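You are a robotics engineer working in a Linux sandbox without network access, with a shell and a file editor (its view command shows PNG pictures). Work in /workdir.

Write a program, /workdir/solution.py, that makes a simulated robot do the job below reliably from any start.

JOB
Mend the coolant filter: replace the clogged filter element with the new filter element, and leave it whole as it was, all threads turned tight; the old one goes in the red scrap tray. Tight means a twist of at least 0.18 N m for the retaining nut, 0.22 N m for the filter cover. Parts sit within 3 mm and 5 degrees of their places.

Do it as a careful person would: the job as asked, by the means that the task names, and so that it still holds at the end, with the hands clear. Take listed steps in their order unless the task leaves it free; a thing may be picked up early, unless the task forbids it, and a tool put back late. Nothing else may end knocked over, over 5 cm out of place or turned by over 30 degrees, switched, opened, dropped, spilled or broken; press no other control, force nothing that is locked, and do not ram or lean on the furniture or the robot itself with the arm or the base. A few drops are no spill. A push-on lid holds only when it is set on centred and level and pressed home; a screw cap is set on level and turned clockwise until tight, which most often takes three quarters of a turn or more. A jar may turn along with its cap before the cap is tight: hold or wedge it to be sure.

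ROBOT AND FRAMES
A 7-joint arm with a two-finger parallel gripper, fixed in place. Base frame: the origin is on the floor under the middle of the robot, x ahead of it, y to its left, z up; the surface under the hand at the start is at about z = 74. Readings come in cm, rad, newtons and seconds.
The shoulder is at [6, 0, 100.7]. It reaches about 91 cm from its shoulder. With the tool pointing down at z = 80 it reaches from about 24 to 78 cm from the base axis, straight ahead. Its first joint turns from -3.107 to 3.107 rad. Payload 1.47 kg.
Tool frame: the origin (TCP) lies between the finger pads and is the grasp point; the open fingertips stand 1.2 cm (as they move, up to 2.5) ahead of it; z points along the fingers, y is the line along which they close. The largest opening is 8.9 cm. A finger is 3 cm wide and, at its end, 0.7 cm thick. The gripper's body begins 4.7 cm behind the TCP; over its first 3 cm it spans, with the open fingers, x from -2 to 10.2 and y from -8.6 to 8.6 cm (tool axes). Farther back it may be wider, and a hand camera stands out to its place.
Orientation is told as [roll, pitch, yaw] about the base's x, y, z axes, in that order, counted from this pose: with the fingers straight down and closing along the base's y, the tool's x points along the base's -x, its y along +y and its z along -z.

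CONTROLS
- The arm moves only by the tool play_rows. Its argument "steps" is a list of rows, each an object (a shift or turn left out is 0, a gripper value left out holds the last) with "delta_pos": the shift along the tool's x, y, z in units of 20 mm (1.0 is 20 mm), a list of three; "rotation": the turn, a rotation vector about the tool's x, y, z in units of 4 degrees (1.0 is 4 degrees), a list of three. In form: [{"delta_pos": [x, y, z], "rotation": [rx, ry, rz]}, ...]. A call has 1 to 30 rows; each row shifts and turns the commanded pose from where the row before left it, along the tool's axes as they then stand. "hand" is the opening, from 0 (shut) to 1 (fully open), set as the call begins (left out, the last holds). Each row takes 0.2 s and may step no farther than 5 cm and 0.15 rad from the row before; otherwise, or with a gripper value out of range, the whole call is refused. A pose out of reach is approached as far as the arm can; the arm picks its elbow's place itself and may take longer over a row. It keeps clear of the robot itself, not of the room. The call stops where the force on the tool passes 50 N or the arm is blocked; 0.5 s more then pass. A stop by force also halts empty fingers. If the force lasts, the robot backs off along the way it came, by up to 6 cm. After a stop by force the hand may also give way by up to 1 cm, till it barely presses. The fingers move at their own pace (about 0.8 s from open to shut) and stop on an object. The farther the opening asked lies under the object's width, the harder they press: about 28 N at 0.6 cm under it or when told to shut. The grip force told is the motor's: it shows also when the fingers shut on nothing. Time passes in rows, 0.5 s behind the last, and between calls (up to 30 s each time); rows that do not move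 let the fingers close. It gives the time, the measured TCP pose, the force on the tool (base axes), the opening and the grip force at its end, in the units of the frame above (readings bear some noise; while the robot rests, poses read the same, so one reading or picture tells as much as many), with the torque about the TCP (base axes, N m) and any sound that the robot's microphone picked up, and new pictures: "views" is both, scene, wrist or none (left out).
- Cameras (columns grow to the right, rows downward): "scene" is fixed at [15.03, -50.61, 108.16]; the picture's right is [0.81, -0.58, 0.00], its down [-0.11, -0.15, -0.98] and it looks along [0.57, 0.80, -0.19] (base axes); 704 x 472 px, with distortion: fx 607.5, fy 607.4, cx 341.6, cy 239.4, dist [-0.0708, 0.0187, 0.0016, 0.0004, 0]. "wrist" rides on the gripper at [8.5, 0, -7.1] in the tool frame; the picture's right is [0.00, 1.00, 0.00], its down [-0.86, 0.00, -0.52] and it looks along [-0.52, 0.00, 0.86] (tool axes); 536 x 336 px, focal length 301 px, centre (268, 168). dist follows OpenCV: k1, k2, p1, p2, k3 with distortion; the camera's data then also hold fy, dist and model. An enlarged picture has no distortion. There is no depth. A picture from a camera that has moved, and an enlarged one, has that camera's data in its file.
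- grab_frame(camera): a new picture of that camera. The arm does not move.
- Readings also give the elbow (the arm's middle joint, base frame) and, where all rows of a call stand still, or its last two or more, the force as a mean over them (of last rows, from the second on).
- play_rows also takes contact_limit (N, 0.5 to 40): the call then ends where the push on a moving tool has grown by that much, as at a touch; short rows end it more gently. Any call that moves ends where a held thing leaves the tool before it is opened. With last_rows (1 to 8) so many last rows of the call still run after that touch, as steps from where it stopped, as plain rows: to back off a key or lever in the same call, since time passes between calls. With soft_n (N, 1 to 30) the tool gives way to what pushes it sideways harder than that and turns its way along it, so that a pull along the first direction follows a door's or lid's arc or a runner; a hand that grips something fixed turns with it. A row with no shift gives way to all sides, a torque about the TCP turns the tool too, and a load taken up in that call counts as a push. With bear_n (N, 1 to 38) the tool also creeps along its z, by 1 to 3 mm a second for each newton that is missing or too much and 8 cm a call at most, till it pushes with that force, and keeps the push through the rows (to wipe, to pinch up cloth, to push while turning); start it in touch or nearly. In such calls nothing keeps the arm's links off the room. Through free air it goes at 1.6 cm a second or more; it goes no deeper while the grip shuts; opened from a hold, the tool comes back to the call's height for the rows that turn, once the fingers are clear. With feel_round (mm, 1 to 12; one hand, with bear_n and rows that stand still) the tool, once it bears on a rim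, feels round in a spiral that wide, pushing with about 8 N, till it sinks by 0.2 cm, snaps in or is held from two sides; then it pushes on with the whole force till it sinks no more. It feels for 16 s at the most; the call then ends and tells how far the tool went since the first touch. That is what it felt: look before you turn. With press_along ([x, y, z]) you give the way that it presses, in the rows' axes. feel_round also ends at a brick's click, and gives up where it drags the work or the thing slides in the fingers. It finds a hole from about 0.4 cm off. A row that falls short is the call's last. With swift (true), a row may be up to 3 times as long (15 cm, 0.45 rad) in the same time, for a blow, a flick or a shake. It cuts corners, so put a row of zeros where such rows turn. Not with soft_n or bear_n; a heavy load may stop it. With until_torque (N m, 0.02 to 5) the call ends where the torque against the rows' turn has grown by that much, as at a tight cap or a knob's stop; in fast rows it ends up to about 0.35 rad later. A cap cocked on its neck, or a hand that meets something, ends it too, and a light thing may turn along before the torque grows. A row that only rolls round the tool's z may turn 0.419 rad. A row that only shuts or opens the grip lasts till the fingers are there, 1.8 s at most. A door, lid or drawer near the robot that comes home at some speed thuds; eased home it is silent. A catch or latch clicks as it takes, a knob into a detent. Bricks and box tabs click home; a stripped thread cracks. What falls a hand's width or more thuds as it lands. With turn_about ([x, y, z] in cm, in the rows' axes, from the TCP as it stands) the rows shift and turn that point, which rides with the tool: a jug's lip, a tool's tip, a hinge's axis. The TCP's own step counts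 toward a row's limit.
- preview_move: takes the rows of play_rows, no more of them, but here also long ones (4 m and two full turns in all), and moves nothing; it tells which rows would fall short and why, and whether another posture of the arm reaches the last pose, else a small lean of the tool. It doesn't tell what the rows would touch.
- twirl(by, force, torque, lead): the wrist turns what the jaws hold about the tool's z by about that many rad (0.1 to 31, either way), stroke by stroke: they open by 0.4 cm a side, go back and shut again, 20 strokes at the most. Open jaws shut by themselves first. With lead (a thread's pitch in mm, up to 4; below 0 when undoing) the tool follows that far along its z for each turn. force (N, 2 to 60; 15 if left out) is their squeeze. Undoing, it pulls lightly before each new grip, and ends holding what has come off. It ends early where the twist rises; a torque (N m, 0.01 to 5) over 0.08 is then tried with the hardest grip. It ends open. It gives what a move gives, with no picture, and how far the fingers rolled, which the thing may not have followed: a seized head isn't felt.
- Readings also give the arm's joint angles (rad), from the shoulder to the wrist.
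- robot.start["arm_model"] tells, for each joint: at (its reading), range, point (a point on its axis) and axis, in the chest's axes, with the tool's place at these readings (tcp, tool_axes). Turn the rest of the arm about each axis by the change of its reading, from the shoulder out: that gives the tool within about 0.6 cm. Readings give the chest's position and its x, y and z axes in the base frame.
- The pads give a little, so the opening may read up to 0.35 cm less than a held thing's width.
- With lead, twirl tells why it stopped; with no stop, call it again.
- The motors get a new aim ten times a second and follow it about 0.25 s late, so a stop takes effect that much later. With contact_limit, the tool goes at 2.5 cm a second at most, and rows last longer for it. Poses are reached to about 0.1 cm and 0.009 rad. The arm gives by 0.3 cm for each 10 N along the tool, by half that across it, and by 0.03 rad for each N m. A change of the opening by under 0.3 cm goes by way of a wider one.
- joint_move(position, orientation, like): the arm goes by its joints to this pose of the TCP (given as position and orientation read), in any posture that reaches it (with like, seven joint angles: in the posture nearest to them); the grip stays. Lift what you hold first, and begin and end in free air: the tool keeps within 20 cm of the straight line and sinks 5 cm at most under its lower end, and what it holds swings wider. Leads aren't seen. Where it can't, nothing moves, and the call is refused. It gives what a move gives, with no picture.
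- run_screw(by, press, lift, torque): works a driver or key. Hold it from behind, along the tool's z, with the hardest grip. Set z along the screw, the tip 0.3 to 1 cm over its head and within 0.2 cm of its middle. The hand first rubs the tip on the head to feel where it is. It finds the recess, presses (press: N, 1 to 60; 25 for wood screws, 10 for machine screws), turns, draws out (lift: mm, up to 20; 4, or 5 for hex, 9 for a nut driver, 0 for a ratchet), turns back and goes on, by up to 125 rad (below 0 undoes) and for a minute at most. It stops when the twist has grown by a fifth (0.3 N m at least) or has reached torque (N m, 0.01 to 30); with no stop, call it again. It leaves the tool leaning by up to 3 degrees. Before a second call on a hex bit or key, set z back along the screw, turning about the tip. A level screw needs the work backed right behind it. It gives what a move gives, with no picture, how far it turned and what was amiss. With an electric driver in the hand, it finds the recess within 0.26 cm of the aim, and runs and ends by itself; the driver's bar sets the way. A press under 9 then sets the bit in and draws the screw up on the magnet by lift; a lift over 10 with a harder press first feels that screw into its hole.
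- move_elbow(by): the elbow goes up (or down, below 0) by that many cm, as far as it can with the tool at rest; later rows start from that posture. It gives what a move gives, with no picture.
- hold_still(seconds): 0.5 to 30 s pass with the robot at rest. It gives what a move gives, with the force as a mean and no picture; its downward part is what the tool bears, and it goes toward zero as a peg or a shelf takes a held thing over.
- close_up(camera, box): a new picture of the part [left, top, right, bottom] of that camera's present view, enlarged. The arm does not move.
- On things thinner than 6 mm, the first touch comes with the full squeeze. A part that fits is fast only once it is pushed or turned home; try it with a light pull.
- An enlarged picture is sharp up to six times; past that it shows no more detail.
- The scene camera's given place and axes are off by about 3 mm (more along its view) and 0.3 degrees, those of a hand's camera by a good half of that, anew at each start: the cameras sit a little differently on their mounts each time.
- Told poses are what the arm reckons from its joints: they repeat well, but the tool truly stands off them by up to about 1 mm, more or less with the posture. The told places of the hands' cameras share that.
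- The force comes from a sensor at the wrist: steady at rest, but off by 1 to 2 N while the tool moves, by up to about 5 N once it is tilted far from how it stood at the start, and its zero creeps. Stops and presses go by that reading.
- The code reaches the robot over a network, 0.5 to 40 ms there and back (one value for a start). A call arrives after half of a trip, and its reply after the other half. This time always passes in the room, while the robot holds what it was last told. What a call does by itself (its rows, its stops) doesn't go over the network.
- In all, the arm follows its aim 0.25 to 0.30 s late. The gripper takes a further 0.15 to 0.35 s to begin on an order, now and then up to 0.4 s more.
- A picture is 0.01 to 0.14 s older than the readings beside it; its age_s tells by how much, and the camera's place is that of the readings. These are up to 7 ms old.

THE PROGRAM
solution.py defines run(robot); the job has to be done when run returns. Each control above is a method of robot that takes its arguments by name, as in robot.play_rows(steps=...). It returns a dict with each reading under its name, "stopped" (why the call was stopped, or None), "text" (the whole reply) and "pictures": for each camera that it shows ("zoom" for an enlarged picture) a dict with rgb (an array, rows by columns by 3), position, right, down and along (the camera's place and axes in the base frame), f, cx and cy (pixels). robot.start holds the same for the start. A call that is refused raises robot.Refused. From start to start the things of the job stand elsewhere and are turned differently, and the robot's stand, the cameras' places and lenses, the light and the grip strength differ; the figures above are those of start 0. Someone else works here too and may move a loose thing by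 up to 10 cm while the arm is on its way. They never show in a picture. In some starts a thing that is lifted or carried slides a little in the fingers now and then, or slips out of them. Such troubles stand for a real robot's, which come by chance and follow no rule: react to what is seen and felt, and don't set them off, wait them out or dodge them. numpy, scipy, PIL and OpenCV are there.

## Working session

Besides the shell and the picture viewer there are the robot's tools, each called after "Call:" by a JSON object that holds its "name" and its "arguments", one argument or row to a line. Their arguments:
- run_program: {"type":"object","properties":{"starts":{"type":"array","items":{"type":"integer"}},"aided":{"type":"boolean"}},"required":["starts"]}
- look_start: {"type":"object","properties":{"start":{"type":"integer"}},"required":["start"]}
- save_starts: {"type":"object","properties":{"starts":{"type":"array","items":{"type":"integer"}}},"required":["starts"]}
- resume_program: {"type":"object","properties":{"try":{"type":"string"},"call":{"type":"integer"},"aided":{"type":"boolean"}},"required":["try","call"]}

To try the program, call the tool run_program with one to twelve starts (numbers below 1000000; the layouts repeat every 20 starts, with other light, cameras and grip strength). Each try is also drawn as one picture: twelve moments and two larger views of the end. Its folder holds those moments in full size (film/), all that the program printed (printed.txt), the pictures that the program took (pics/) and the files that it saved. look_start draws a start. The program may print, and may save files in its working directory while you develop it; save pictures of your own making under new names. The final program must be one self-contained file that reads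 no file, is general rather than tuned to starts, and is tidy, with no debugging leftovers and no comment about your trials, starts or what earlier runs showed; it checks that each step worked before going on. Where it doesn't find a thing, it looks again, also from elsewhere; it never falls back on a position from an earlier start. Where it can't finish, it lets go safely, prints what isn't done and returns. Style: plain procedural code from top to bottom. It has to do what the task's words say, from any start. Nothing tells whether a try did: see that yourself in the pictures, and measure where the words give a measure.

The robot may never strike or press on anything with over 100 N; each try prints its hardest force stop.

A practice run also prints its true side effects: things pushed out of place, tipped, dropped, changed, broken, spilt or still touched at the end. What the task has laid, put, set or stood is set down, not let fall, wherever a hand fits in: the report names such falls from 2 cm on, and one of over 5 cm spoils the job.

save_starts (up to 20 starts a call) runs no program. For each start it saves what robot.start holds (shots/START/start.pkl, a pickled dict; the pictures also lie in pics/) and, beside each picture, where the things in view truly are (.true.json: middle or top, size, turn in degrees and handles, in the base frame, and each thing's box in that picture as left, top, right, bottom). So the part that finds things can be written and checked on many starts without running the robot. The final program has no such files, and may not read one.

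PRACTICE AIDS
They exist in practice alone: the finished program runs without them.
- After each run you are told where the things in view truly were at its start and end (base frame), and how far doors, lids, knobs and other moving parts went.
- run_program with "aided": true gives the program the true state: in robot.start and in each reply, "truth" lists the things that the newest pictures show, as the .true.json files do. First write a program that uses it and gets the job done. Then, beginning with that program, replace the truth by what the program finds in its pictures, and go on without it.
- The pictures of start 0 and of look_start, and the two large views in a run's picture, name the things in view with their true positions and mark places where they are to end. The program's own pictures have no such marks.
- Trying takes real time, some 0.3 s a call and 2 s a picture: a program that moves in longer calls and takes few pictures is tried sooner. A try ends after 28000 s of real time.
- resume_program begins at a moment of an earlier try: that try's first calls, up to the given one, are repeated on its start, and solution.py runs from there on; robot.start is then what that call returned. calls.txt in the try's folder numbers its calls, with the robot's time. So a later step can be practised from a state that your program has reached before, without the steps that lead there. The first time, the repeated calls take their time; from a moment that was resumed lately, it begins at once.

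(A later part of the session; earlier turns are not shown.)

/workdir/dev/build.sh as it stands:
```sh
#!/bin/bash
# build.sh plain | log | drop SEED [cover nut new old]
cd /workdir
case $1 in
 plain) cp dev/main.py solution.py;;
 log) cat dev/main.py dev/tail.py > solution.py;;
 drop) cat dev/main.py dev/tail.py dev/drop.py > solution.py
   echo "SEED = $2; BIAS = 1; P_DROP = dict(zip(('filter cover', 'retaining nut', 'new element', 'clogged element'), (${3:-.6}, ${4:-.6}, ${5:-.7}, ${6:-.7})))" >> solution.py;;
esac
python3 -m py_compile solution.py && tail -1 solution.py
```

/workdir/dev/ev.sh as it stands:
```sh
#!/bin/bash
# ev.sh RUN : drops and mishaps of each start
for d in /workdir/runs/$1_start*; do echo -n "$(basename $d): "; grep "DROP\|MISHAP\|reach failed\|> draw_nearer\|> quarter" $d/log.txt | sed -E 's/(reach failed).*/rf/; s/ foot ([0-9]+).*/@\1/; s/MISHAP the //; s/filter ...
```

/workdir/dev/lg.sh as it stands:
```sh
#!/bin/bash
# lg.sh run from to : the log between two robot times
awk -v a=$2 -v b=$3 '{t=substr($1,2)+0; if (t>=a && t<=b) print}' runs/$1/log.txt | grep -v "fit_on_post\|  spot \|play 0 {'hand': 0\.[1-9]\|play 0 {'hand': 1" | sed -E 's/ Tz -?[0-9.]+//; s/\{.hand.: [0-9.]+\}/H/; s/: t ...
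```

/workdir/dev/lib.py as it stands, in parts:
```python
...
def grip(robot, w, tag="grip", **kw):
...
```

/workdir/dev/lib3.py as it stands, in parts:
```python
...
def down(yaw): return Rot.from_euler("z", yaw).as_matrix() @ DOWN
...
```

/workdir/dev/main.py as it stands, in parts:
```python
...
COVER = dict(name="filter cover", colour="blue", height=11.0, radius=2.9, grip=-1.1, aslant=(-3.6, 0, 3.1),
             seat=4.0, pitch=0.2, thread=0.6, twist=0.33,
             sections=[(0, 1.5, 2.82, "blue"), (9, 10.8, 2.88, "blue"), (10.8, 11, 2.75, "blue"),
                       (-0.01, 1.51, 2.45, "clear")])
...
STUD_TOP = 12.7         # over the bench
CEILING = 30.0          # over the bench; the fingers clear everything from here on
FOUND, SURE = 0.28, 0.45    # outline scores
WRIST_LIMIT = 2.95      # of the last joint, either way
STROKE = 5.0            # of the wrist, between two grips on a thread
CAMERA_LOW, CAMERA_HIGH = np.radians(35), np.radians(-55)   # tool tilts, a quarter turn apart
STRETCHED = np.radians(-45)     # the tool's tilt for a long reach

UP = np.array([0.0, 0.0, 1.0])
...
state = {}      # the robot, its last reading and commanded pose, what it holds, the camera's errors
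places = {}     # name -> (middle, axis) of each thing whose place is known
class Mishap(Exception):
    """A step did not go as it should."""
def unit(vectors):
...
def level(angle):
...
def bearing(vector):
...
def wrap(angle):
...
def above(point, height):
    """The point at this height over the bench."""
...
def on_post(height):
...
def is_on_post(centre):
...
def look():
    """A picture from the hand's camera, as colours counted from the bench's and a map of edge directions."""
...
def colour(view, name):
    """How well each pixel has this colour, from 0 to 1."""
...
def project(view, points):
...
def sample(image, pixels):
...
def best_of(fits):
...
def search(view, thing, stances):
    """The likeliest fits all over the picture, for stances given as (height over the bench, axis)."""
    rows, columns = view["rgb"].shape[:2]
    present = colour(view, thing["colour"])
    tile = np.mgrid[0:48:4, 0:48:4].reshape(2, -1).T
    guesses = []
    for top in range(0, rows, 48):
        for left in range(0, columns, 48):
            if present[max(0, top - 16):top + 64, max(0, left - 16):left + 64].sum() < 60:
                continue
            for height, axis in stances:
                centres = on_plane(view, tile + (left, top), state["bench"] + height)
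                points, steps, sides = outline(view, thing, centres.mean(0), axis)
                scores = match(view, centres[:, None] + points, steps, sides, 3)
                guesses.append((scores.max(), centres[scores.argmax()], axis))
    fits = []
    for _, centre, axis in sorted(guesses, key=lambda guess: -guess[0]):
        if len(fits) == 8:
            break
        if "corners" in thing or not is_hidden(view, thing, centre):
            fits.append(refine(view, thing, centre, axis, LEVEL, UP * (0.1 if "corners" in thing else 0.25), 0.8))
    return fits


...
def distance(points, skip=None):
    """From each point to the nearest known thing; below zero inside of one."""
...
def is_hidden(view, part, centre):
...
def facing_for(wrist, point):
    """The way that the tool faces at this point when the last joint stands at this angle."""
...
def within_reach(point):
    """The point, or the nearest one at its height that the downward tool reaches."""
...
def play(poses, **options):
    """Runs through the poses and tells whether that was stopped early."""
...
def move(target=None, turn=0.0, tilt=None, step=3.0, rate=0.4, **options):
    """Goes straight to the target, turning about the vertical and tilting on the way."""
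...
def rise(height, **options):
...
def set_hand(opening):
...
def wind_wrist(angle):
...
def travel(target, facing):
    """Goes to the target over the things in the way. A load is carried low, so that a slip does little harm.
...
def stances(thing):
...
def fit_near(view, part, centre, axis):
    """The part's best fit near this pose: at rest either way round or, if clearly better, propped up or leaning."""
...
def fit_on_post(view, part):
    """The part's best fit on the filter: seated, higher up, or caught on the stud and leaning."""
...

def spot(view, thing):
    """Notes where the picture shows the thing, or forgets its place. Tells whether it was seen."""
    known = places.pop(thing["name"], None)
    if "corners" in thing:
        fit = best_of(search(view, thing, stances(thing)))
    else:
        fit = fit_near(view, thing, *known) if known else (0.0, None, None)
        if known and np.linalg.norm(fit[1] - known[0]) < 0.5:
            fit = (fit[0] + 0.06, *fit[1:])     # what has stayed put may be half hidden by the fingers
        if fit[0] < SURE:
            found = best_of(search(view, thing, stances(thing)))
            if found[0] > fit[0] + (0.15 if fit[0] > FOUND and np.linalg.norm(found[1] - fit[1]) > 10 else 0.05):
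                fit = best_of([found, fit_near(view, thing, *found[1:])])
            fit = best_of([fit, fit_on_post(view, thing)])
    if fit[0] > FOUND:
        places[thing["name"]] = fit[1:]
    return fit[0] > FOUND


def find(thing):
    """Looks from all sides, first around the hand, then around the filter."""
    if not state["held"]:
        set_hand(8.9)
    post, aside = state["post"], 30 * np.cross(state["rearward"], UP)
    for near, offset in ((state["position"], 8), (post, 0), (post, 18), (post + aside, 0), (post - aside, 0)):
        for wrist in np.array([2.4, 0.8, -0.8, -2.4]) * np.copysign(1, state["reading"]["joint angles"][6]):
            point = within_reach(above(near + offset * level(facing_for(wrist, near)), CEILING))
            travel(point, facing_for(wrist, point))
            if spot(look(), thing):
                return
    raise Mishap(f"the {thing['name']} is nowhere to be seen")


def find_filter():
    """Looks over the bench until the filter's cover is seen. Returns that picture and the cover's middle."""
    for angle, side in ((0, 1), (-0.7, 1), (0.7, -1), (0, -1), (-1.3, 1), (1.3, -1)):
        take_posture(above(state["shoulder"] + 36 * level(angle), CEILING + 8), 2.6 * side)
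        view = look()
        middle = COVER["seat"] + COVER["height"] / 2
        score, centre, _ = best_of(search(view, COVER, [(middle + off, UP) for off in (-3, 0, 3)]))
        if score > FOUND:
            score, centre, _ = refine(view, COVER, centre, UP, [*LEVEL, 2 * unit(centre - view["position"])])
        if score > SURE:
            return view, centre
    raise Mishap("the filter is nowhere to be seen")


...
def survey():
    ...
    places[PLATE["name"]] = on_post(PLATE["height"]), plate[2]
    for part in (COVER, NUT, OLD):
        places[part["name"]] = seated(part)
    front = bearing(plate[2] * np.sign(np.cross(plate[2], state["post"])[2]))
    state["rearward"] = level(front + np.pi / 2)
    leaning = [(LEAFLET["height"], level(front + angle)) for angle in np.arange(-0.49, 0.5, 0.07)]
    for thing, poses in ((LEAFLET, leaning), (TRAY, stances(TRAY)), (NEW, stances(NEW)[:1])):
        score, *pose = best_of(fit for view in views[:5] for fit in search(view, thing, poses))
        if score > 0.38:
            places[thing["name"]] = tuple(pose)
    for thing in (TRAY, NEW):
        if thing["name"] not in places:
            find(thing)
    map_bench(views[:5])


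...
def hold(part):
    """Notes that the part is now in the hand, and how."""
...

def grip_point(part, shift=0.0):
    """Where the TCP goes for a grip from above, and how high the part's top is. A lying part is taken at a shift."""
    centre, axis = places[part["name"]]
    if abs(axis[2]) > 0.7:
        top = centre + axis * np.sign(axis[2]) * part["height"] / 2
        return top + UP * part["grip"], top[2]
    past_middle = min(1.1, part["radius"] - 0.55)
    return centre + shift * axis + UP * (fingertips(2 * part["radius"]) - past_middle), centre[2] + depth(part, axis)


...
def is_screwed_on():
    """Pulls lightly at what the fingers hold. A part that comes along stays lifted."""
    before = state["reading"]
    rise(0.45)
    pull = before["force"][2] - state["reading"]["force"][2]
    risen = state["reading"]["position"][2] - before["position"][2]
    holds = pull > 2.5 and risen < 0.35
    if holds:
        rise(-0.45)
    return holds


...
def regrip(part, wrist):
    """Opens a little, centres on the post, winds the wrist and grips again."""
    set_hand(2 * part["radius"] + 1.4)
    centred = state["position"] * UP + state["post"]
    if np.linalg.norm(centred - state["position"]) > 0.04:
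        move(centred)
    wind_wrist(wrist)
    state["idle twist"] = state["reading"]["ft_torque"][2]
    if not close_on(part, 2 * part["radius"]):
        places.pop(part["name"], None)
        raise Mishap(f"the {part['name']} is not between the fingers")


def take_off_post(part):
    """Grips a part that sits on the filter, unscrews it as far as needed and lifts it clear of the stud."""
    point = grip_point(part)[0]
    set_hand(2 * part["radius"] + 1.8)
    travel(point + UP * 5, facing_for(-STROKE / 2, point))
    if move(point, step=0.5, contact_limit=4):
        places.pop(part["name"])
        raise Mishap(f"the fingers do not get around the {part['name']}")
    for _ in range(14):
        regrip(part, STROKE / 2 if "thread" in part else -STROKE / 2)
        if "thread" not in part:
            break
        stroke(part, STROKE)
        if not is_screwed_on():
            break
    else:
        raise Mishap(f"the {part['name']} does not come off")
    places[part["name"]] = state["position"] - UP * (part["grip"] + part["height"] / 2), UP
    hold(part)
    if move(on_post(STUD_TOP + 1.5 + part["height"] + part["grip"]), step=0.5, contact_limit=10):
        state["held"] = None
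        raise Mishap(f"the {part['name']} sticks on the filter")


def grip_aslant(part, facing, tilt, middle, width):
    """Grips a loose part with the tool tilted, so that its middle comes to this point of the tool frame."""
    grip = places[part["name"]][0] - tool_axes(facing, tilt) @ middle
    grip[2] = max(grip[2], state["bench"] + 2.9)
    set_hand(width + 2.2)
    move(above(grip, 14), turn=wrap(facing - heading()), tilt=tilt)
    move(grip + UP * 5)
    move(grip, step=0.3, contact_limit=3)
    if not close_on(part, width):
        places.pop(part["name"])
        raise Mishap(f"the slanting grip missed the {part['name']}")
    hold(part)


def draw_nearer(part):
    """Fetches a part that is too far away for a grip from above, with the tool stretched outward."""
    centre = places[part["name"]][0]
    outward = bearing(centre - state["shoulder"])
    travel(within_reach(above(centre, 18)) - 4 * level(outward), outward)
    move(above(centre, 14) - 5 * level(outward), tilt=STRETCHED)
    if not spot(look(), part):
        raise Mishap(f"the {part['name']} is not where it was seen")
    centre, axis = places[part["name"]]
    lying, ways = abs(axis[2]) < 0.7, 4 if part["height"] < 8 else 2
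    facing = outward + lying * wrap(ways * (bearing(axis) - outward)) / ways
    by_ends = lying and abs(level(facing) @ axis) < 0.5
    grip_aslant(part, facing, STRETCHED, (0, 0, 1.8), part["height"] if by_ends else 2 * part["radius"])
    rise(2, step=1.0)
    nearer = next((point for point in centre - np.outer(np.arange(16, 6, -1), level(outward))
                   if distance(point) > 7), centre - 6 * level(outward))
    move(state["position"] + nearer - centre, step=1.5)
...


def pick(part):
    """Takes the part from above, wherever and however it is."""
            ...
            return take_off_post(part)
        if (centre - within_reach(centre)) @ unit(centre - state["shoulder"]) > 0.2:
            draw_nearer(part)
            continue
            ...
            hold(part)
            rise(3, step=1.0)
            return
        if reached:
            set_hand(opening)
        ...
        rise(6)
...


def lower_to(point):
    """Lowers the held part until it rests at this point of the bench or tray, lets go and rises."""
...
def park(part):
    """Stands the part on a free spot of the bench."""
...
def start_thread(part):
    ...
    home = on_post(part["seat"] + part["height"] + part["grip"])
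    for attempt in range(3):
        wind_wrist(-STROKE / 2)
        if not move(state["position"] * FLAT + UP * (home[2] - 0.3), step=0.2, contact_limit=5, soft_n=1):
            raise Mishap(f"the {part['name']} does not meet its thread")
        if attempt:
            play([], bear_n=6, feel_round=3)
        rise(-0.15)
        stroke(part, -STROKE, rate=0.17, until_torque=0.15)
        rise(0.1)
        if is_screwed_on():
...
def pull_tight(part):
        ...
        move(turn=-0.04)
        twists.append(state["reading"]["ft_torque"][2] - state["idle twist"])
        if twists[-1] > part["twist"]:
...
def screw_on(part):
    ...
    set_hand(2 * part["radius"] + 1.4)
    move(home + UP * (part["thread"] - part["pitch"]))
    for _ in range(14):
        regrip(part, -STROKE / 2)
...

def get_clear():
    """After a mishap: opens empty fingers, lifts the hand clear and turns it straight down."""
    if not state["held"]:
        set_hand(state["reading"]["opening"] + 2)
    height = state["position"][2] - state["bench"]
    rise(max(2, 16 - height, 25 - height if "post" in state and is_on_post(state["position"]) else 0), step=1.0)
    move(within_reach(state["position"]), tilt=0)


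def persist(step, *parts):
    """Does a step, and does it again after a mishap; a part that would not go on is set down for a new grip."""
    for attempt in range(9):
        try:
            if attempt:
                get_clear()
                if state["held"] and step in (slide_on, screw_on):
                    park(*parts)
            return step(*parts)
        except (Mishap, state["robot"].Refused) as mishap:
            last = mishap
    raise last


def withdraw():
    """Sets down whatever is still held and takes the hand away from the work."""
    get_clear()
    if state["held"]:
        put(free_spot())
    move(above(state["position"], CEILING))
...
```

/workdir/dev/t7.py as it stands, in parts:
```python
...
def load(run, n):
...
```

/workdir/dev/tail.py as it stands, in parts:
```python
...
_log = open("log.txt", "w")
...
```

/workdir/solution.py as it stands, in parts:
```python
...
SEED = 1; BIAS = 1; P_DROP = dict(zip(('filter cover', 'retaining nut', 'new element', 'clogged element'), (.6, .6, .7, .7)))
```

View /workdir/dev/m.png

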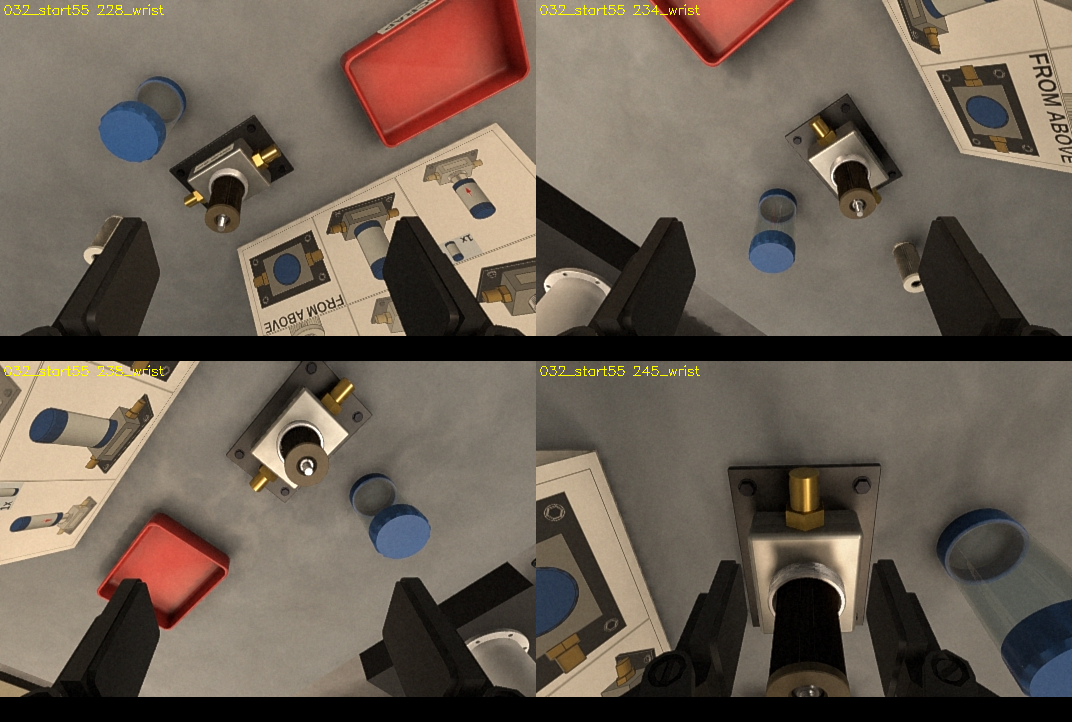

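```bash
cd /workdir; python3 - <<'EOF'
s = open("dev/main.py").read()
def rep(a, b):
    global s
    assert s.count(a) == 1, (s.count(a), a)
    s = s.replace(a, b)

a = s.index("def spot(view"); b = s.index("def find_filter")
s = s[:a] + '''def toward_cap(view, centre, axis):
    """A standing cover's axis, pointing to its cap: the upper end shows either that or the opening."""
    axis = axis * np.sign(axis[2])
    disc = np.array([level(angle) for angle in np.arange(0, 6, 0.5)])
    pixels = project(view, (centre + axis * COVER["height"] / 2 + 0.8 * disc)[None])
    return -axis if sample(1 - colour(view, "blue"), pixels).mean() > 0.4 else axis


def spot(view, thing):
    """Notes where the picture shows the thing and returns the score, or forgets its place and returns 0."""
    known = places.pop(thing["name"], None)
    if "corners" in thing:
        fit = best_of(search(view, thing, stances(thing)))
    else:
        fit = fit_near(view, thing, *known) if known else (0.0, None, None)
        if known and np.linalg.norm(fit[1] - known[0]) < 0.5:
            fit = (fit[0] + 0.06, *fit[1:])     # what has stayed put may be half hidden by the fingers
        if fit[0] < SURE:
            found = best_of(search(view, thing, stances(thing)))
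            elsewhere = fit[0] > FOUND and found[0] > 0 and np.linalg.norm(found[1] - fit[1]) > 10
            if found[0] > fit[0] + (0.15 if elsewhere else 0.05):
                fit = best_of([found, fit_near(view, thing, *found[1:])])
            if fit[0] and not is_on_post(fit[1]) and distance(fit[1], thing) < 0.3:
                fit = (0.0, None, None)         # a piece of something else
            fit = best_of([fit, fit_on_post(view, thing)])
    score, centre, axis = fit
    if score < FOUND:
        return 0
    if thing is COVER and abs(axis[2]) > 0.7:
        axis = toward_cap(view, centre, axis)
    places[thing["name"]] = centre, axis
    return score


def find(thing):
    """Looks from all sides, first around the hand, then around the filter. Doubtful sightings come last."""
    if not state["held"]:
        set_hand(8.9)
    post, aside, doubtful = state["post"], 30 * np.cross(state["rearward"], UP), []
    for near, offset in ((state["position"], 8), (post, 0), (post, 18), (post + aside, 0), (post - aside, 0)):
        for wrist in np.array([2.4, 0.8, -0.8, -2.4]) * np.copysign(1, state["reading"]["joint angles"][6]):
            point = within_reach(above(near + offset * level(facing_for(wrist, near)), CEILING))
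            travel(point, facing_for(wrist, point))
            score = spot(look(), thing)
            if score > LIKELY:
                return
            if score:
                doubtful.append((score, *places.pop(thing["name"])))
    if not doubtful:
        raise Mishap(f"the {thing['name']} is nowhere to be seen")
    places[thing["name"]] = best_of(doubtful)[1:]


''' + s[b:]
rep('''FOUND, SURE = 0.28, 0.45    # outline scores''', '''FOUND, LIKELY, SURE = 0.28, 0.36, 0.45      # outline scores''')
rep('''        if score > 0.38:
''', '''        if score > LIKELY:
''')

rep('''def grip_point(part, shift=0.0):''', '''def lift(height):
    """Lifts the held part, but gives it up if it does not come along."""
    if rise(height, step=0.5, contact_limit=10):
        part, state["held"] = state["held"]["part"], None
        places.pop(part["name"], None)
        raise Mishap(f"the {part['name']} is stuck")


def grip_point(part, shift=0.0):''')
rep('''    if move(on_post(STUD_TOP + 1.5 + part["height"] + part["grip"]), step=0.5, contact_limit=10):
        state["held"] = None
        raise Mishap(f"the {part['name']} sticks on the filter")
''', '''    lift(on_post(STUD_TOP + 1.5 + part["height"] + part["grip"])[2] - state["position"][2])
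''')
rep('''            rise(3, step=1.0)
            return
''', '''            return lift(3)
''')
rep('''        places.pop(part["name"], None)
        raise Mishap(f"the {part['name']} is stuck")''', '''        raise Mishap(f"the {part['name']} is stuck")''')
rep('''        raise Mishap(f"the slanting grip missed the {part['name']}")
    hold(part)
''', '''        raise Mishap(f"the slanting grip missed the {part['name']}")
    hold(part)
    lift(2)
''')
rep('''    rise(2, step=1.0)
    nearer''', '''    nearer''')
rep('''    grip_aslant(part, facing, STRETCHED, (0, 0, 1.8), part''', '''    lacking = np.linalg.norm(centre - within_reach(centre)) + 2
    tilt = -np.clip(lacking / (22 * np.cos(facing - outward) + 0.1), 0.2, -STRETCHED)
    grip_aslant(part, facing, tilt, (0, 0, 1.5), part''')

rep('''    pull = before["force"][2] - state["reading"]["force"][2]''', '''    pull = min(before["force"][2], state["idle"]["force"][2]) - state["reading"]["force"][2]''')
rep('''    state["idle twist"] = state["reading"]["ft_torque"][2]''', '''    state["idle"] = state["reading"]''')
rep('''state["idle twist"])''', '''state["idle"]["ft_torque"][2])''')
rep('''    for attempt in range(3):
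        wind_wrist(-STROKE / 2)
''', '''    state["idle"] = state["reading"]
    for attempt in range(3):
        wind_wrist(-STROKE / 2)
''')
rep('''            play([], bear_n=6, feel_round=3)
''', '''            play([], bear_n=6, feel_round=3)
        if state["position"][2] > home[2] + part["thread"] + 2:
            continue
''')
rep('''    move(home + UP * (part["thread"] - part["pitch"]))
''', '''    move(home + UP * (part["thread"] - part["pitch"]), step=0.5, contact_limit=5)
''')
rep('''    if not state["held"]:
        set_hand(state["reading"]["opening"] + 2)
    height = state["position"][2] - state["bench"]
    rise(max(2, 16 - height, 25 - height if "post" in state and is_on_post(state["position"]) else 0), step=1.0)
''', '''    height = state["position"][2] - state["bench"]
    height = max(2, 16 - height, 25 - height if "post" in state and is_on_post(state["position"]) else 0)
    if state["held"]:
        lift(height)
    else:
        set_hand(state["reading"]["opening"] + 2)
        rise(height, step=1.0)
''')
rep("for attempt in range(9):", "for attempt in range(12):")
open("dev/main.py","w").write(s)
EOF
cat > dev/t9.py <<'EOF'
from t7 import *
import glob, re, os
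np.set_printoptions(precision=2, suppress=True)
out=[]
for run in sorted(glob.glob("/workdir/runs/03[12]_start*")):
    run=os.path.basename(run)
    pics=sorted(int(os.path.basename(p).split("_")[0]) for p in glob.glob(f"/workdir/runs/{run}/pics/*_wrist.png"))
    pics=[p for p in pics if p>0]
    vals=[]
    for l in open(f"/workdir/runs/{run}/log.txt"):
        m=re.search(r"fit_near v(\d+) filter cover .* = \(([\d.]+),\[(.*?)\],\[(.*?)\]",l)
        if not m or float(m[2])<.3: continue
        c,a=np.array(m[3].split(),float),np.array(m[4].split(),float)
        if abs(a[2])<.7 or len(vals)>12: continue
        v=load(run,pics[int(m[1])]); a=a*np.sign(a[2])
        disc = np.array([M.level(t) for t in np.arange(0, 6, 0.5)])
        vals.append(M.sample(1-M.colour(v,"blue"), M.project(v,(c+a*5.5+.8*disc)[None])).mean())
    print(run[-7:], np.array(vals))
EOF
python3 dev/t9.py
```

```text
start40 [0.]
start41 [0.]
start42 [0. 0. 0. 0.]
start43 [0. 0. 0. 0.]
start44 [0.]
start45 [0.]
start46 [0. 0. 0. 0. 0. 0. 0. 0. 0. 0.]
start47 [0. 0. 0. 0.]
start48 [0.   0.41 0.12]
start49 [0. 0. 0. 0. 0. 0. 0.]
start40 [0. 0. 0. 0. 0. 0. 0.]
start44 [0. 0. 0. 0.]
start45 [0.   0.   0.   0.   0.   1.   1.   0.58 0.84 0.92 0.95 0.59 1.  ]
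start48 [0.   0.15 0.5  0.   0.   0.   0.   0.   0.   0.  ]
start50 [0.]
start51 [0.   0.   0.03 0.   0.   0.   0.   0.   0.   0.  ]
start52 [0. 0. 0. 0. 0. 0. 0. 0. 0.]
start53 [0. 0. 0. 0.]
start54 [0. 0. 0. 0.]
start55 [0. 0. 0. 0.]
```

```bash
cd /workdir; sed -i 's/pixels).mean() > 0.4 else axis/pixels).mean() > 0.55 else axis/' dev/main.py; dev/build.sh drop 1
```

```text
SEED = 1; BIAS = 1; P_DROP = dict(zip(('filter cover', 'retaining nut', 'new element', 'clogged element'), (.6, .6, .7, .7)))
```

Call:
{"name": "run_program", "arguments": {
  "starts": [45,50,55,56,57,58,59,60]
}}

```text
start 45: the program ran to its end; ended at 904 s after 509 calls; force stops 0; side effects: none; picture: runs/033_start45/film.png
truly, at the start (base frame, cm): filter element middle [54.0, -20.4, 77.6], turned 163.0 degrees; retaining nut middle [57.0, -10.0, 86.1], turned -90.0 degrees; filter cover middle [57.0, -10.0, 83.5], turned -90.0 degrees; clogged filter element middle [57.0, -10.0, 81.6], turned -90.0 degrees; red scrap tray top [58.0, 18.0, 74.4], turned -90.0 degrees
truly, at the end (base frame, cm): filter element middle [57.0, -10.0, 81.6], turned 61.0 degrees; retaining nut middle [57.0, -10.0, 86.1], turned 13.0 degrees; filter cover middle [57.0, -10.0, 83.5], turned 151.0 degrees; clogged filter element middle [58.1, 17.9, 78.0], turned -60.0 degrees; red scrap tray top [58.0, 18.0, 74.4], turned -90.0 degrees; leaflet middle [85.5, -4.3, 87.3], turned -86.0 degrees; scrap tray middle [58.0, 18.0, 75.7], turned -90.0 degrees

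start 50: the program ran to its end; ended at 986 s after 554 calls; force stops 0; side effects: none; picture: runs/033_start50/film.png
truly, at the start (base frame, cm): filter element middle [59.9, 46.3, 77.6], turned 161.0 degrees; retaining nut middle [50.9, 43.8, 86.1], turned -45.0 degrees; filter cover middle [50.9, 43.8, 83.5], turned -45.0 degrees; clogged filter element middle [50.9, 43.8, 81.6], turned -45.0 degrees; red scrap tray top [31.8, 64.3, 74.4], turned -45.0 degrees; scrap tray middle [31.8, 64.3, 75.7], turned -45.0 degrees
truly, at the end (base frame, cm): filter element middle [50.9, 43.9, 81.6], turned -126.0 degrees; retaining nut middle [50.9, 43.8, 86.1], turned 77.0 degrees; filter cover middle [50.9, 43.8, 83.5], turned -49.0 degrees; clogged filter element middle [31.6, 64.5, 76.4], turned 13.0 degrees; red scrap tray top [31.8, 64.4, 74.4], turned -45.0 degrees; leaflet middle [77.9, 55.8, 87.3], turned -54.0 degrees; scrap tray middle [31.8, 64.4, 75.7], turned -45.0 degrees

start 55: the program ran to its end; ended at 279 s after 172 calls; force stops 0; side effects: filter nut on the floor; picture: runs/033_start55/film.png
truly, at the start (base frame, cm): filter element middle [60.2, -26.6, 77.6], turned -107.0 degrees; retaining nut middle [62.0, -5.0, 86.1], turned -90.0 degrees; filter cover middle [62.0, -5.0, 83.5], turned -90.0 degrees; clogged filter element middle [62.0, -5.0, 81.6], turned -90.0 degrees; red scrap tray top [63.0, 23.0, 74.4], turned -90.0 degrees; scrap tray middle [63.0, 23.0, 75.7], turned -90.0 degrees
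truly, at the end (base frame, cm): filter element middle [60.2, -26.6, 77.6], turned -107.0 degrees; filter cover middle [49.0, -5.9, 79.5], turned -26.0 degrees; clogged filter element middle [62.0, -5.0, 81.6], turned -90.0 degrees; red scrap tray top [63.0, 23.0, 74.4], turned -90.0 degrees; leaflet middle [84.9, 7.1, 87.3], turned -91.0 degrees; scrap tray middle [63.0, 23.0, 75.7], turned -90.0 degrees
Stopped: the arm was held up. Not done: take the nut off; put the clogged element in the scrap tray; fit the new element; screw the nut tight; screw the cover tight.
The hand could not be withdrawn: the arm was held up.

start 56: the program ran to its end; ended at 4043 s after 2099 calls; force stops 0; side effects: none; picture: runs/033_start56/film.png
truly, at the start (base frame, cm): filter element middle [48.5, -8.1, 77.6], turned -86.0 degrees; retaining nut middle [57.0, 0.0, 86.1], turned -90.0 degrees; filter cover middle [57.0, 0.0, 83.5], turned -90.0 degrees; clogged filter element middle [57.0, 0.0, 81.6], turned -90.0 degrees; red scrap tray top [58.0, 28.0, 74.4], turned -90.0 degrees; scrap tray middle [58.0, 28.0, 75.7], turned -90.0 degrees
truly, at the end (base frame, cm): filter element middle [20.4, -7.9, 75.9], turned 179.0 degrees; retaining nut middle [66.0, 13.1, 74.9], turned 28.0 degrees; filter cover middle [56.1, -19.0, 79.5], turned -44.0 degrees; clogged filter element middle [55.7, 27.7, 76.4], turned 58.0 degrees; red scrap tray top [57.2, 28.2, 74.4], turned -89.0 degrees
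Stopped: the new element cannot be gripped. Not done: fit the new element; screw the nut tight; screw the cover tight.

start 57: the program ran to its end; ended at 778 s after 439 calls; force stops 0; side effects: none; picture: runs/033_start57/film.png
truly, at the start (base frame, cm): filter element middle [48.5, -11.0, 77.6], turned 91.0 degrees; retaining nut middle [62.0, 0.0, 86.1], turned -90.0 degrees; filter cover middle [62.0, 0.0, 83.5], turned -90.0 degrees; clogged filter element middle [62.0, 0.0, 81.6], turned -90.0 degrees; red scrap tray top [63.0, 28.0, 74.4], turned -90.0 degrees
truly, at the end (base frame, cm): filter element middle [62.0, 0.0, 81.6], turned 45.0 degrees; retaining nut middle [62.0, 0.0, 86.1], turned 41.0 degrees; filter cover middle [62.0, 0.0, 83.5], turned -20.0 degrees; clogged filter element middle [63.4, 28.0, 76.4], turned -34.0 degrees; red scrap tray top [63.0, 28.4, 74.4], turned -90.0 degrees; leaflet middle [89.5, -10.4, 87.3], turned -81.0 degrees; scrap tray middle [63.0, 28.4, 75.7], turned -90.0 degrees

start 58: the program ran to its end; ended at 997 s after 557 calls; force stops 0; side effects: none; picture: runs/033_start58/film.png
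truly, at the start (base frame, cm): filter element middle [49.5, -13.1, 77.6], turned 25.0 degrees; retaining nut middle [57.0, 5.0, 86.1], turned -90.0 degrees; filter cover middle [57.0, 5.0, 83.5], turned -90.0 degrees; clogged filter element middle [57.0, 5.0, 81.6], turned -90.0 degrees; red scrap tray top [58.0, 33.0, 74.4], turned -90.0 degrees
truly, at the end (base frame, cm): filter element middle [57.0, 5.1, 81.6], turned -93.0 degrees; retaining nut middle [57.0, 5.0, 86.1], turned 34.0 degrees; filter cover middle [57.0, 5.0, 83.5], turned 116.0 degrees; clogged filter element middle [58.1, 32.9, 78.0], turned -63.0 degrees; red scrap tray top [58.0, 33.0, 74.4], turned -90.0 degrees; leaflet middle [85.6, -3.7, 87.3], turned -88.0 degrees; scrap tray middle [58.0, 33.0, 75.7], turned -90.0 degrees

start 59: the program ran to its end; ended at 1718 s after 1188 calls; force stops 0; side effects: filter old on the floor; filter old was dropped, not set down; picture: runs/033_start59/film.png
truly, at the start (base frame, cm): filter element middle [71.6, -8.6, 77.6], turned 18.0 degrees; retaining nut middle [62.0, -5.0, 86.1], turned -90.0 degrees; filter cover middle [62.0, -5.0, 83.5], turned -90.0 degrees; clogged filter element middle [62.0, -5.0, 81.6], turned -90.0 degrees; red scrap tray top [63.0, 23.0, 74.4], turned -90.0 degrees
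truly, at the end (base frame, cm): filter element middle [71.6, -8.6, 77.6], turned 18.0 degrees; retaining nut middle [49.0, -6.0, 74.9], turned 28.0 degrees; filter cover middle [61.0, -24.0, 79.5], turned -55.0 degrees; clogged filter element middle [30.1, 93.1, 3.6], turned -99.0 degrees; red scrap tray top [63.0, 23.0, 74.4], turned -90.0 degrees; scrap tray middle [63.0, 23.0, 75.7], turned -90.0 degrees
Stopped: the clogged element is nowhere to be seen. Not done: put the clogged element in the scrap tray; fit the new element; screw the nut tight; screw the cover tight.

start 60: the program ran to its end; ended at 1079 s after 624 calls; force stops 0; side effects: none; picture: runs/033_start60/film.png
truly, at the start (base frame, cm): filter element middle [67.7, -5.9, 77.6], turned -109.0 degrees; retaining nut middle [62.0, 5.0, 86.1], turned -90.0 degrees; filter cover middle [62.0, 5.0, 83.5], turned -90.0 degrees; clogged filter element middle [62.0, 5.0, 81.6], turned -90.0 degrees
truly, at the end (base frame, cm): filter element middle [62.0, 5.1, 81.6], turned 150.0 degrees; retaining nut middle [62.0, 5.0, 86.1], turned 138.0 degrees; filter cover middle [62.0, 5.0, 83.5], turned -52.0 degrees; clogged filter element middle [63.2, 33.6, 76.4], turned 118.0 degrees; red scrap tray top [63.1, 33.5, 74.4], turned -90.0 degrees; leaflet middle [91.2, 7.8, 87.3], turned -92.0 degrees; scrap tray middle [63.1, 33.5, 75.7], turned -90.0 degrees
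```

```bash
cd /workdir; dev/ev.sh 033 400
```

```text
033_start45: [223] DROP nut@10; [226] nut slipped; [312] DROP new @11; [315] new  slipped; [351] quarter; [385] new  slipped; [430] quarter; [527] nut slipped; [709] DROP cover@14; [712] cover slipped; [745] quarter; 

033_start50: [119] DROP cover@16; [122] cover slipped; [149] arm was held up; [285] DROP nut@7; [288] nut slipped; [344] DROP clogged @7; [347] clogged  slipped; [410] DROP new @11; [415] new  slipped; [428] draw; [487] quarter; [584] rf; [601] DROP nut@11; [604] nut slipped; [774] DROP cover@3; [778] cover slipped; [784] draw; [840] quarter; 

033_start55: [217] DROP nut@14; [220] nut slipped; [249] draw; [262] arm was held up; 

033_start56: [222] DROP nut@8; [225] nut slipped; [257] quarter; [336] DROP clogged @7; [340] clogged  slipped; [402] rf; [424] DROP new @10; [427] new  slipped; [482] rf; x4 [780] new  cannot be gripped; [903] rf; x2 [1113] new  cannot be gripped; [1236] rf; x4 [1442] new  cannot be gripped; [1630] rf; x2 [1755] new  cannot be gripped; [1881] rf; x3 [2093] new  cannot be gripped; [2133] rf; x5 [2444] new  can

033_start57: [115] DROP cover@16; [119] cover slipped; [279] DROP clogged @6; [282] clogged  slipped; [346] DROP new @15; [348] new  slipped; [386] quarter; [490] DROP nut@4; [493] nut slipped; [662] DROP cover@6; [665] cover slipped; 

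033_start58: [116] DROP cover@16; [119] cover slipped; [257] DROP nut@12; [260] nut slipped; [355] DROP new @14; [357] new  slipped; [455] draw; [509] quarter; [618] DROP nut@13; [621] nut slipped; [796] DROP cover@11; [800] cover slipped; [833] quarter; 

033_start59: [119] DROP cover@7; [122] cover slipped; [155] quarter; [321] DROP nut@14; [324] nut slipped; [380] DROP clogged @14; [383] clogged  slipped; [500] clogged  is nowhere to be seen; 

033_start60: [214] DROP nut@13; [218] nut slipped; [248] quarter; [338] DROP clogged @6; [341] clogged  slipped; [418] DROP new @14; [420] new  slipped; [431] draw; [488] quarter; [589] DROP nut@11; [592] nut slipped; [620] quarter; x2 [883] DROP cover@16; [886] cover slipped; [926] quarter; 
```

```bash
cd /workdir; tail -1 solution.py; wc -l dev/main.py; dev/lg.sh 033_start55 240 270 j | cut -c1-190 | head -22; echo; dev/lg.sh 033_start56 430 500 j | cut -c1-190 | head -30
```

```text
SEED = 1; BIAS = 1; P_DROP = dict(zip(('filter cover', 'retaining nut', 'new element', 'clogged element'), (.6, .6, .7, .7)))
1229 dev/main.py
[240] play 2 {'cl': 5} -> 65.04 -3.07 103.93 F -0.5 -0.4 0.1 op 8.88 j [-0.02 0.41 -0.04 1.29 0.02 1.44 0.79] 
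[240] search v11 retaining nut (0.1,[ 60.48 -10.13 75.27],[-0.23 -0.97 0. ])
[240] fit_near v11 retaining nut [ 60.48 -10.13 75.27] [-0.23 -0.97 0. ] = (0.29,[ 61.66 -10.31 75.39],[-0.09 -0.98 -0.15])
[242] play 1 -> 65.02 -3.06 104.03 F -0.2 -0.1 0.1 op 8.88 j [-0.02 0.41 -0.04 1.28 0.02 1.44 0.79] 
[244] play J [ 65.01 -3.05 104.02] -> 65.02 -3.01 104.03 F -0.3 -0.4 0.0 op 8.88 j [ 0.02 0.41 -0.09 1.29 0.04 1.44 2.38] 
[246] play 5 -> 53.51 -3.19 103.99 F -0.3 -0.2 0.0 op 8.88 j [ 0.04 -0.01 -0.1 1.85 0. 1.31 2.4 ] 
[247] play 1 {'cl': 5} -> 53.51 -3.26 103.93 F -0.4 -0.2 0.1 op 8.88 j [ 0.03 -0.01 -0.1 1.84 0. 1.31 2.4 ] 
[247] search v12 retaining nut (0.17,[ 64.69 -10.89 75.27],[1. 0.04 0. ])
[247] fit_near v12 retaining nut [ 64.69 -10.89 75.27] [1. 0.04 0. ] = (0.18,[ 64.4 -10.84 75.87],[1. 0.08 0. ])
[249] play 4 -> 62.03 -4.94 103.9 F -0.4 -0.3 0.2 op 8.88 j [ 0.01 0.3 -0.12 1.45 0.04 1.39 2.37] 
[249] search v13 retaining nut (0.4,[134.62 -14.76 75.27],[-0.18 0.98 0. ])
[249] fit_near v13 retaining nut [134.62 -14.76 75.27] [-0.18 0.98 0. ] = (0.38,[134.62 -14.75 75.27],[-0.19 0.98 0. ])
[249] > draw_nearer retaining nut
[253] play J [ 62. -4.93 103.92] -> 62.03 -4.92 103.94 F -0.3 -0.2 0.1 op 8.88 j [-0.12 0.3 0.04 1.46 -0.01 1.39 0.01] 
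[255] play 5 -> 71.21 -7.47 103.96 F -0.6 -0.4 -0.2 op 8.88 j [-0.12 0.81 0.03 0.65 -0.02 1.68 0.01] 
[260] play 25 {'cl': 5} -> 71.54 -7.56 91.88 F -0.7 -0.1 0.2 op 8.88 j [-0.13 0.72 0.02 1.14 -0.02 1.27 0.01] 
[262] MISHAP the arm was held up
[262] play 20 -> 78.74 -8.35 91.39 F -0.3 -0.2 -0.2 op 8.88 j [-0.12 1.19 -0. 0.36 0. 1.49 -0. ] 
[262] > get_clear
[263] MISHAP the arm was held up
[263] play 2 -> 78.49 -8.32 92.37 F -0.5 0.0 0.1 op 8.88 j [-0.11 1.14 -0.01 0.42 0.01 1.48 0. ] 
[263] > get_clear

[430] play 2 -> 54.96 -7.71 92.57 F 0.2 0.2 -0.1 op 6.75 j [ 0.1 0.13 -0.27 2.02 0.04 1. -2.23] 
[430] play 1 -> 54.96 -7.71 92.53 F 0.0 0.1 0.0 op 6.75 j [ 0.1 0.13 -0.27 2.02 0.04 1. -2.23] 
[430] > slide_on new element
[430] > bring_over_post new element
[430] > find new element
[434] play 9 -> 50.0 -1.48 103.9 F 0.2 0.3 -0.1 op 8.88 j [ 0.17 -0.13 -0.19 1.98 -0.02 1.3 -2.38] 
[434] search v30 new element (0.2,[ 79.87 -30.17 75.93],[-0.91 0.42 0. ])
[434] fit_near v30 new element [ 79.87 -30.17 75.93] [-0.91 0.42 0. ] = (0.2,[ 79.91 -30.2 75.93],[-0.91 0.42 0. ])
[437] play 1 -> 50.0 -1.46 104.46 F -0.2 0.2 -0.3 op 8.88 j [ 0.17 -0.14 -0.19 1.96 -0.03 1.31 -2.38] 
[440] play J [ 50.01 -1.47 104.4 ] -> 50.01 -1.5 104.43 F 0.4 0.4 -0.1 op 8.88 j [ 0.18 -0.13 -0.2 1.96 -0.03 1.31 -0.78] 
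[442] play 5 -> 61.42 -2.96 104.37 F -0.2 -0.1 -0.2 op 8.88 j [ 0.13 0.28 -0.22 1.47 0.06 1.4 -0.84] 
[442] play 1 {'cl': 5} -> 61.41 -2.92 103.94 F -0.1 0.1 0.0 op 8.88 j [ 0.13 0.28 -0.22 1.49 0.06 1.39 -0.84] 
[442] search v31 new element (0.27,[ 77.03 -24.85 75.93],[0.9 0.44 0. ])
[442] fit_near v31 new element [ 77.03 -24.85 75.93] [0.9 0.44 0. ] = (0.29,[ 77.06 -24.92 75.93],[0.9 0.43 0. ])
[445] play 1 -> 61.39 -2.93 104.51 F 0.4 0.2 -0.6 op 8.88 j [ 0.13 0.28 -0.22 1.48 0.06 1.4 -0.84] 
[448] play J [ 61.39 -2.93 104.48] -> 61.4 -2.91 104.49 F 0.0 0.5 -0.3 op 8.88 j [-0.03 0.27 -0.03 1.48 0.01 1.4 0.8 ] 
[449] play 5 -> 59.63 -14.26 104.52 F 0.5 0.3 -0.5 op 8.88 j [-0.16 0.27 -0.13 1.48 0.04 1.4 0.78] 
[450] play 2 {'cl': 5} -> 59.65 -14.28 103.89 F 0.5 0.5 -0.2 op 8.88 j [-0.16 0.27 -0.13 1.49 0.04 1.38 0.78] 
[450] search v32 new element (0.42,[20.29 -7.88 75.93],[-0.1 1. 0. ])
[450] fit_near v32 new element [20.29 -7.88 75.93] [-0.1 1. 0. ] = (0.42,[20.28 -7.87 75.93],[-0.09 1. 0. ])
[450] choose_grip new element 0 = (-1.47,0.0,4.0,6.4)
[458] play 17 -> 26.97 -11.59 103.91 F 0.3 0.2 -0.1 op 6.36 j [-0.3 -0.86 -0.14 2.51 -0.1 1.49 1.09] 
[464] play 30 {'cl': 5} -> 27.07 -11.56 90.24 F 0.1 0.4 0.0 op 6.36 j [-0.33 -0.8 -0.17 2.88 -0.14 1.07 1.09] 
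[466] play 9 {'cl': 5} -> 27.05 -11.55 86.22 F 0.1 0.3 -0.2 op 6.36 j [-0.34 -0.72 -0.18 2.96 -0.16 0.9 1.09] 
[466] fit_near v33 new element [20.29 -7.88 75.93] [-0.1 1. 0. ] = (0.35,[20.53 -7.99 75.93],[-0.07 1. 0. ])
[466] search v33 new element (0.35,[20.52 -7.99 75.93],[-0.07 1. 0. ])
[470] play 3 -> 27.06 -11.55 86.21 F 0.1 0.4 -0.2 op 6.36 j [-0.35 -0.72 -0.18 2.96 -0.15 0.9 1.11] 
[474] play 19 {'cl': 2.5} -> 27.01 -11.51 80.6 F 0.3 0.4 -0.1 op 6.36 j [-0.35 -0.51 -0.2 3.03 -0.17 0.62 1.11] 
[474] fit_near v34 new element [20.53 -7.99 75.93] [-0.07 1. 0. ] = (0.27,[20.53 -7.97 75.93],[-0.05 1. 0. ])
[474] search v34 new element (0.28,[20.53 -7.97 75.93],[-0.06 1. 0. ])
```

```bash
cd /workdir; python3 - <<'EOF'
s = open("dev/main.py").read()
def rep(a, b):
    global s
    assert s.count(a) == 1, (s.count(a), a)
    s = s.replace(a, b)

rep('''        if "corners" in thing or not is_hidden(view, thing, centre):
''', '''        near = np.linalg.norm(centre - state["shoulder"]) < LONGEST_REACH
        if "corners" in thing or (near and not is_hidden(view, thing, centre)):
''')
rep('''WRIST_LIMIT = 2.95 ''', '''LONGEST_REACH = 91.0    # from the shoulder
WRIST_LIMIT = 2.95 ''')
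rep('''STRETCHED = np.radians(-45)     # the tool's tilt for a long reach
''', '')

rep('''def lift(height):
    """Lifts the held part, but gives it up if it does not come along."""
    if rise(height, step=0.5, contact_limit=10):''', '''def lift_to(point):
    """Lifts the held part, but gives it up if it does not come along."""
    if move(point, step=0.5, contact_limit=10):''')
rep('''    lift(on_post(STUD_TOP + 1.5 + part["height"] + part["grip"])[2] - state["position"][2])''',
    '''    lift_to(on_post(STUD_TOP + 1.5 + part["height"] + part["grip"]))''')
rep('''    lift(2)
''', '''    lift_to(state["position"] + UP * 2)
''')
rep('''return lift(3)''', '''return lift_to(state["position"] + UP * 3)''')

a = s.index("def get_clear"); b = s.index("def withdraw")
s = s[:a] + '''def get_clear():
    """After a mishap: opens empty fingers, lifts the hand clear and turns it straight down."""
    start = state["position"]
    height = 25 if "post" in state and is_on_post(start) else 16
    clear = within_reach(above(start, max(height, start[2] - state["bench"] + 2)))
    if state["held"]:
        lift_to(clear)
    else:
        set_hand(state["reading"]["opening"] + 2)
        move(clear, step=1.0)
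    move(tilt=0)


def persist(step, *parts):
    """Does a step, and does it again after a mishap; a part that would not go on is set down for a new grip."""
    for attempt in range(12):
        try:
            if attempt:
                get_clear()
                if state["held"] and step in (slide_on, screw_on):
                    park(*parts)
            return step(*parts)
        except (Mishap, state["robot"].Refused) as mishap:
            print(f"Mishap: {mishap}.")
    raise Mishap("too many mishaps")


''' + s[b:]

a = s.index("def draw_nearer"); b = s.index("def pick(")
s = s[:a] + '''def bring_into_reach(part):
    """Fetches a part that is too far out or in for a grip from above, with the tool leaning toward it."""
    centre = places[part["name"]][0]
    outward = bearing(centre - state["shoulder"])
    beyond = (centre - within_reach(centre)) @ level(outward)
    back = -np.sign(beyond) * level(outward)
    travel(within_reach(above(centre, 18)) + 4 * back, outward)
    if beyond > 0:
        move(above(centre, 14) + 5 * back, tilt=-0.8)
    if not spot(look(), part):
        raise Mishap(f"the {part['name']} is not where it was seen")
    centre, axis = places[part["name"]]
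    lying, ways = abs(axis[2]) < 0.7, 4 if part["height"] < 8 else 2
    facing = outward + lying * wrap(ways * (bearing(axis) - outward)) / ways
    by_ends = lying and abs(level(facing) @ axis) < 0.5
    lean = np.clip((beyond + 2 * np.sign(beyond)) / (22 * np.cos(facing - outward) + 0.1), -CAMERA_LOW, 0.8)
    grip_aslant(part, facing, -lean, (0, 0, 1.5), part["height"] if by_ends else 2 * part["radius"])
    points = centre + np.outer(np.arange(16, 5, -1), back)
    point = next((point for point in points if distance(point) > 7), points[-1])
    move(state["position"] + point - centre, step=1.5)
    lower_to(point)
    move(within_reach(above(state["position"], 16)), tilt=0)


''' + s[b:]
rep('''        if (centre - within_reach(centre)) @ unit(centre - state["shoulder"]) > 0.2:
            draw_nearer(part)''', '''        if np.linalg.norm(centre - within_reach(centre)) > 0.2:
            bring_into_reach(part)''')
open("dev/main.py","w").write(s)
t = open("dev/tail.py").read().replace("draw_nearer", "bring_into_reach")
t += '''
import builtins
def print(*a):
    if not str(a[0]).startswith("Mishap"): builtins.print(*a)
    else: _log.write(f"[{state['reading']['time']:.0f}] printed {a[0]}\\n")
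'''
open("dev/tail.py","w").write(t)
EOF
sed -i 's/> draw_nearer/> bring_into/; s/(quarter|draw)/(quarter|bring)/' dev/ev.sh; python3 -m pyflakes dev/main.py 2>&1 | head; dev/build.sh drop 1
```

```text
python3.13: No module named pyflakes
SEED = 1; BIAS = 1; P_DROP = dict(zip(('filter cover', 'retaining nut', 'new element', 'clogged element'), (.6, .6, .7, .7)))
```

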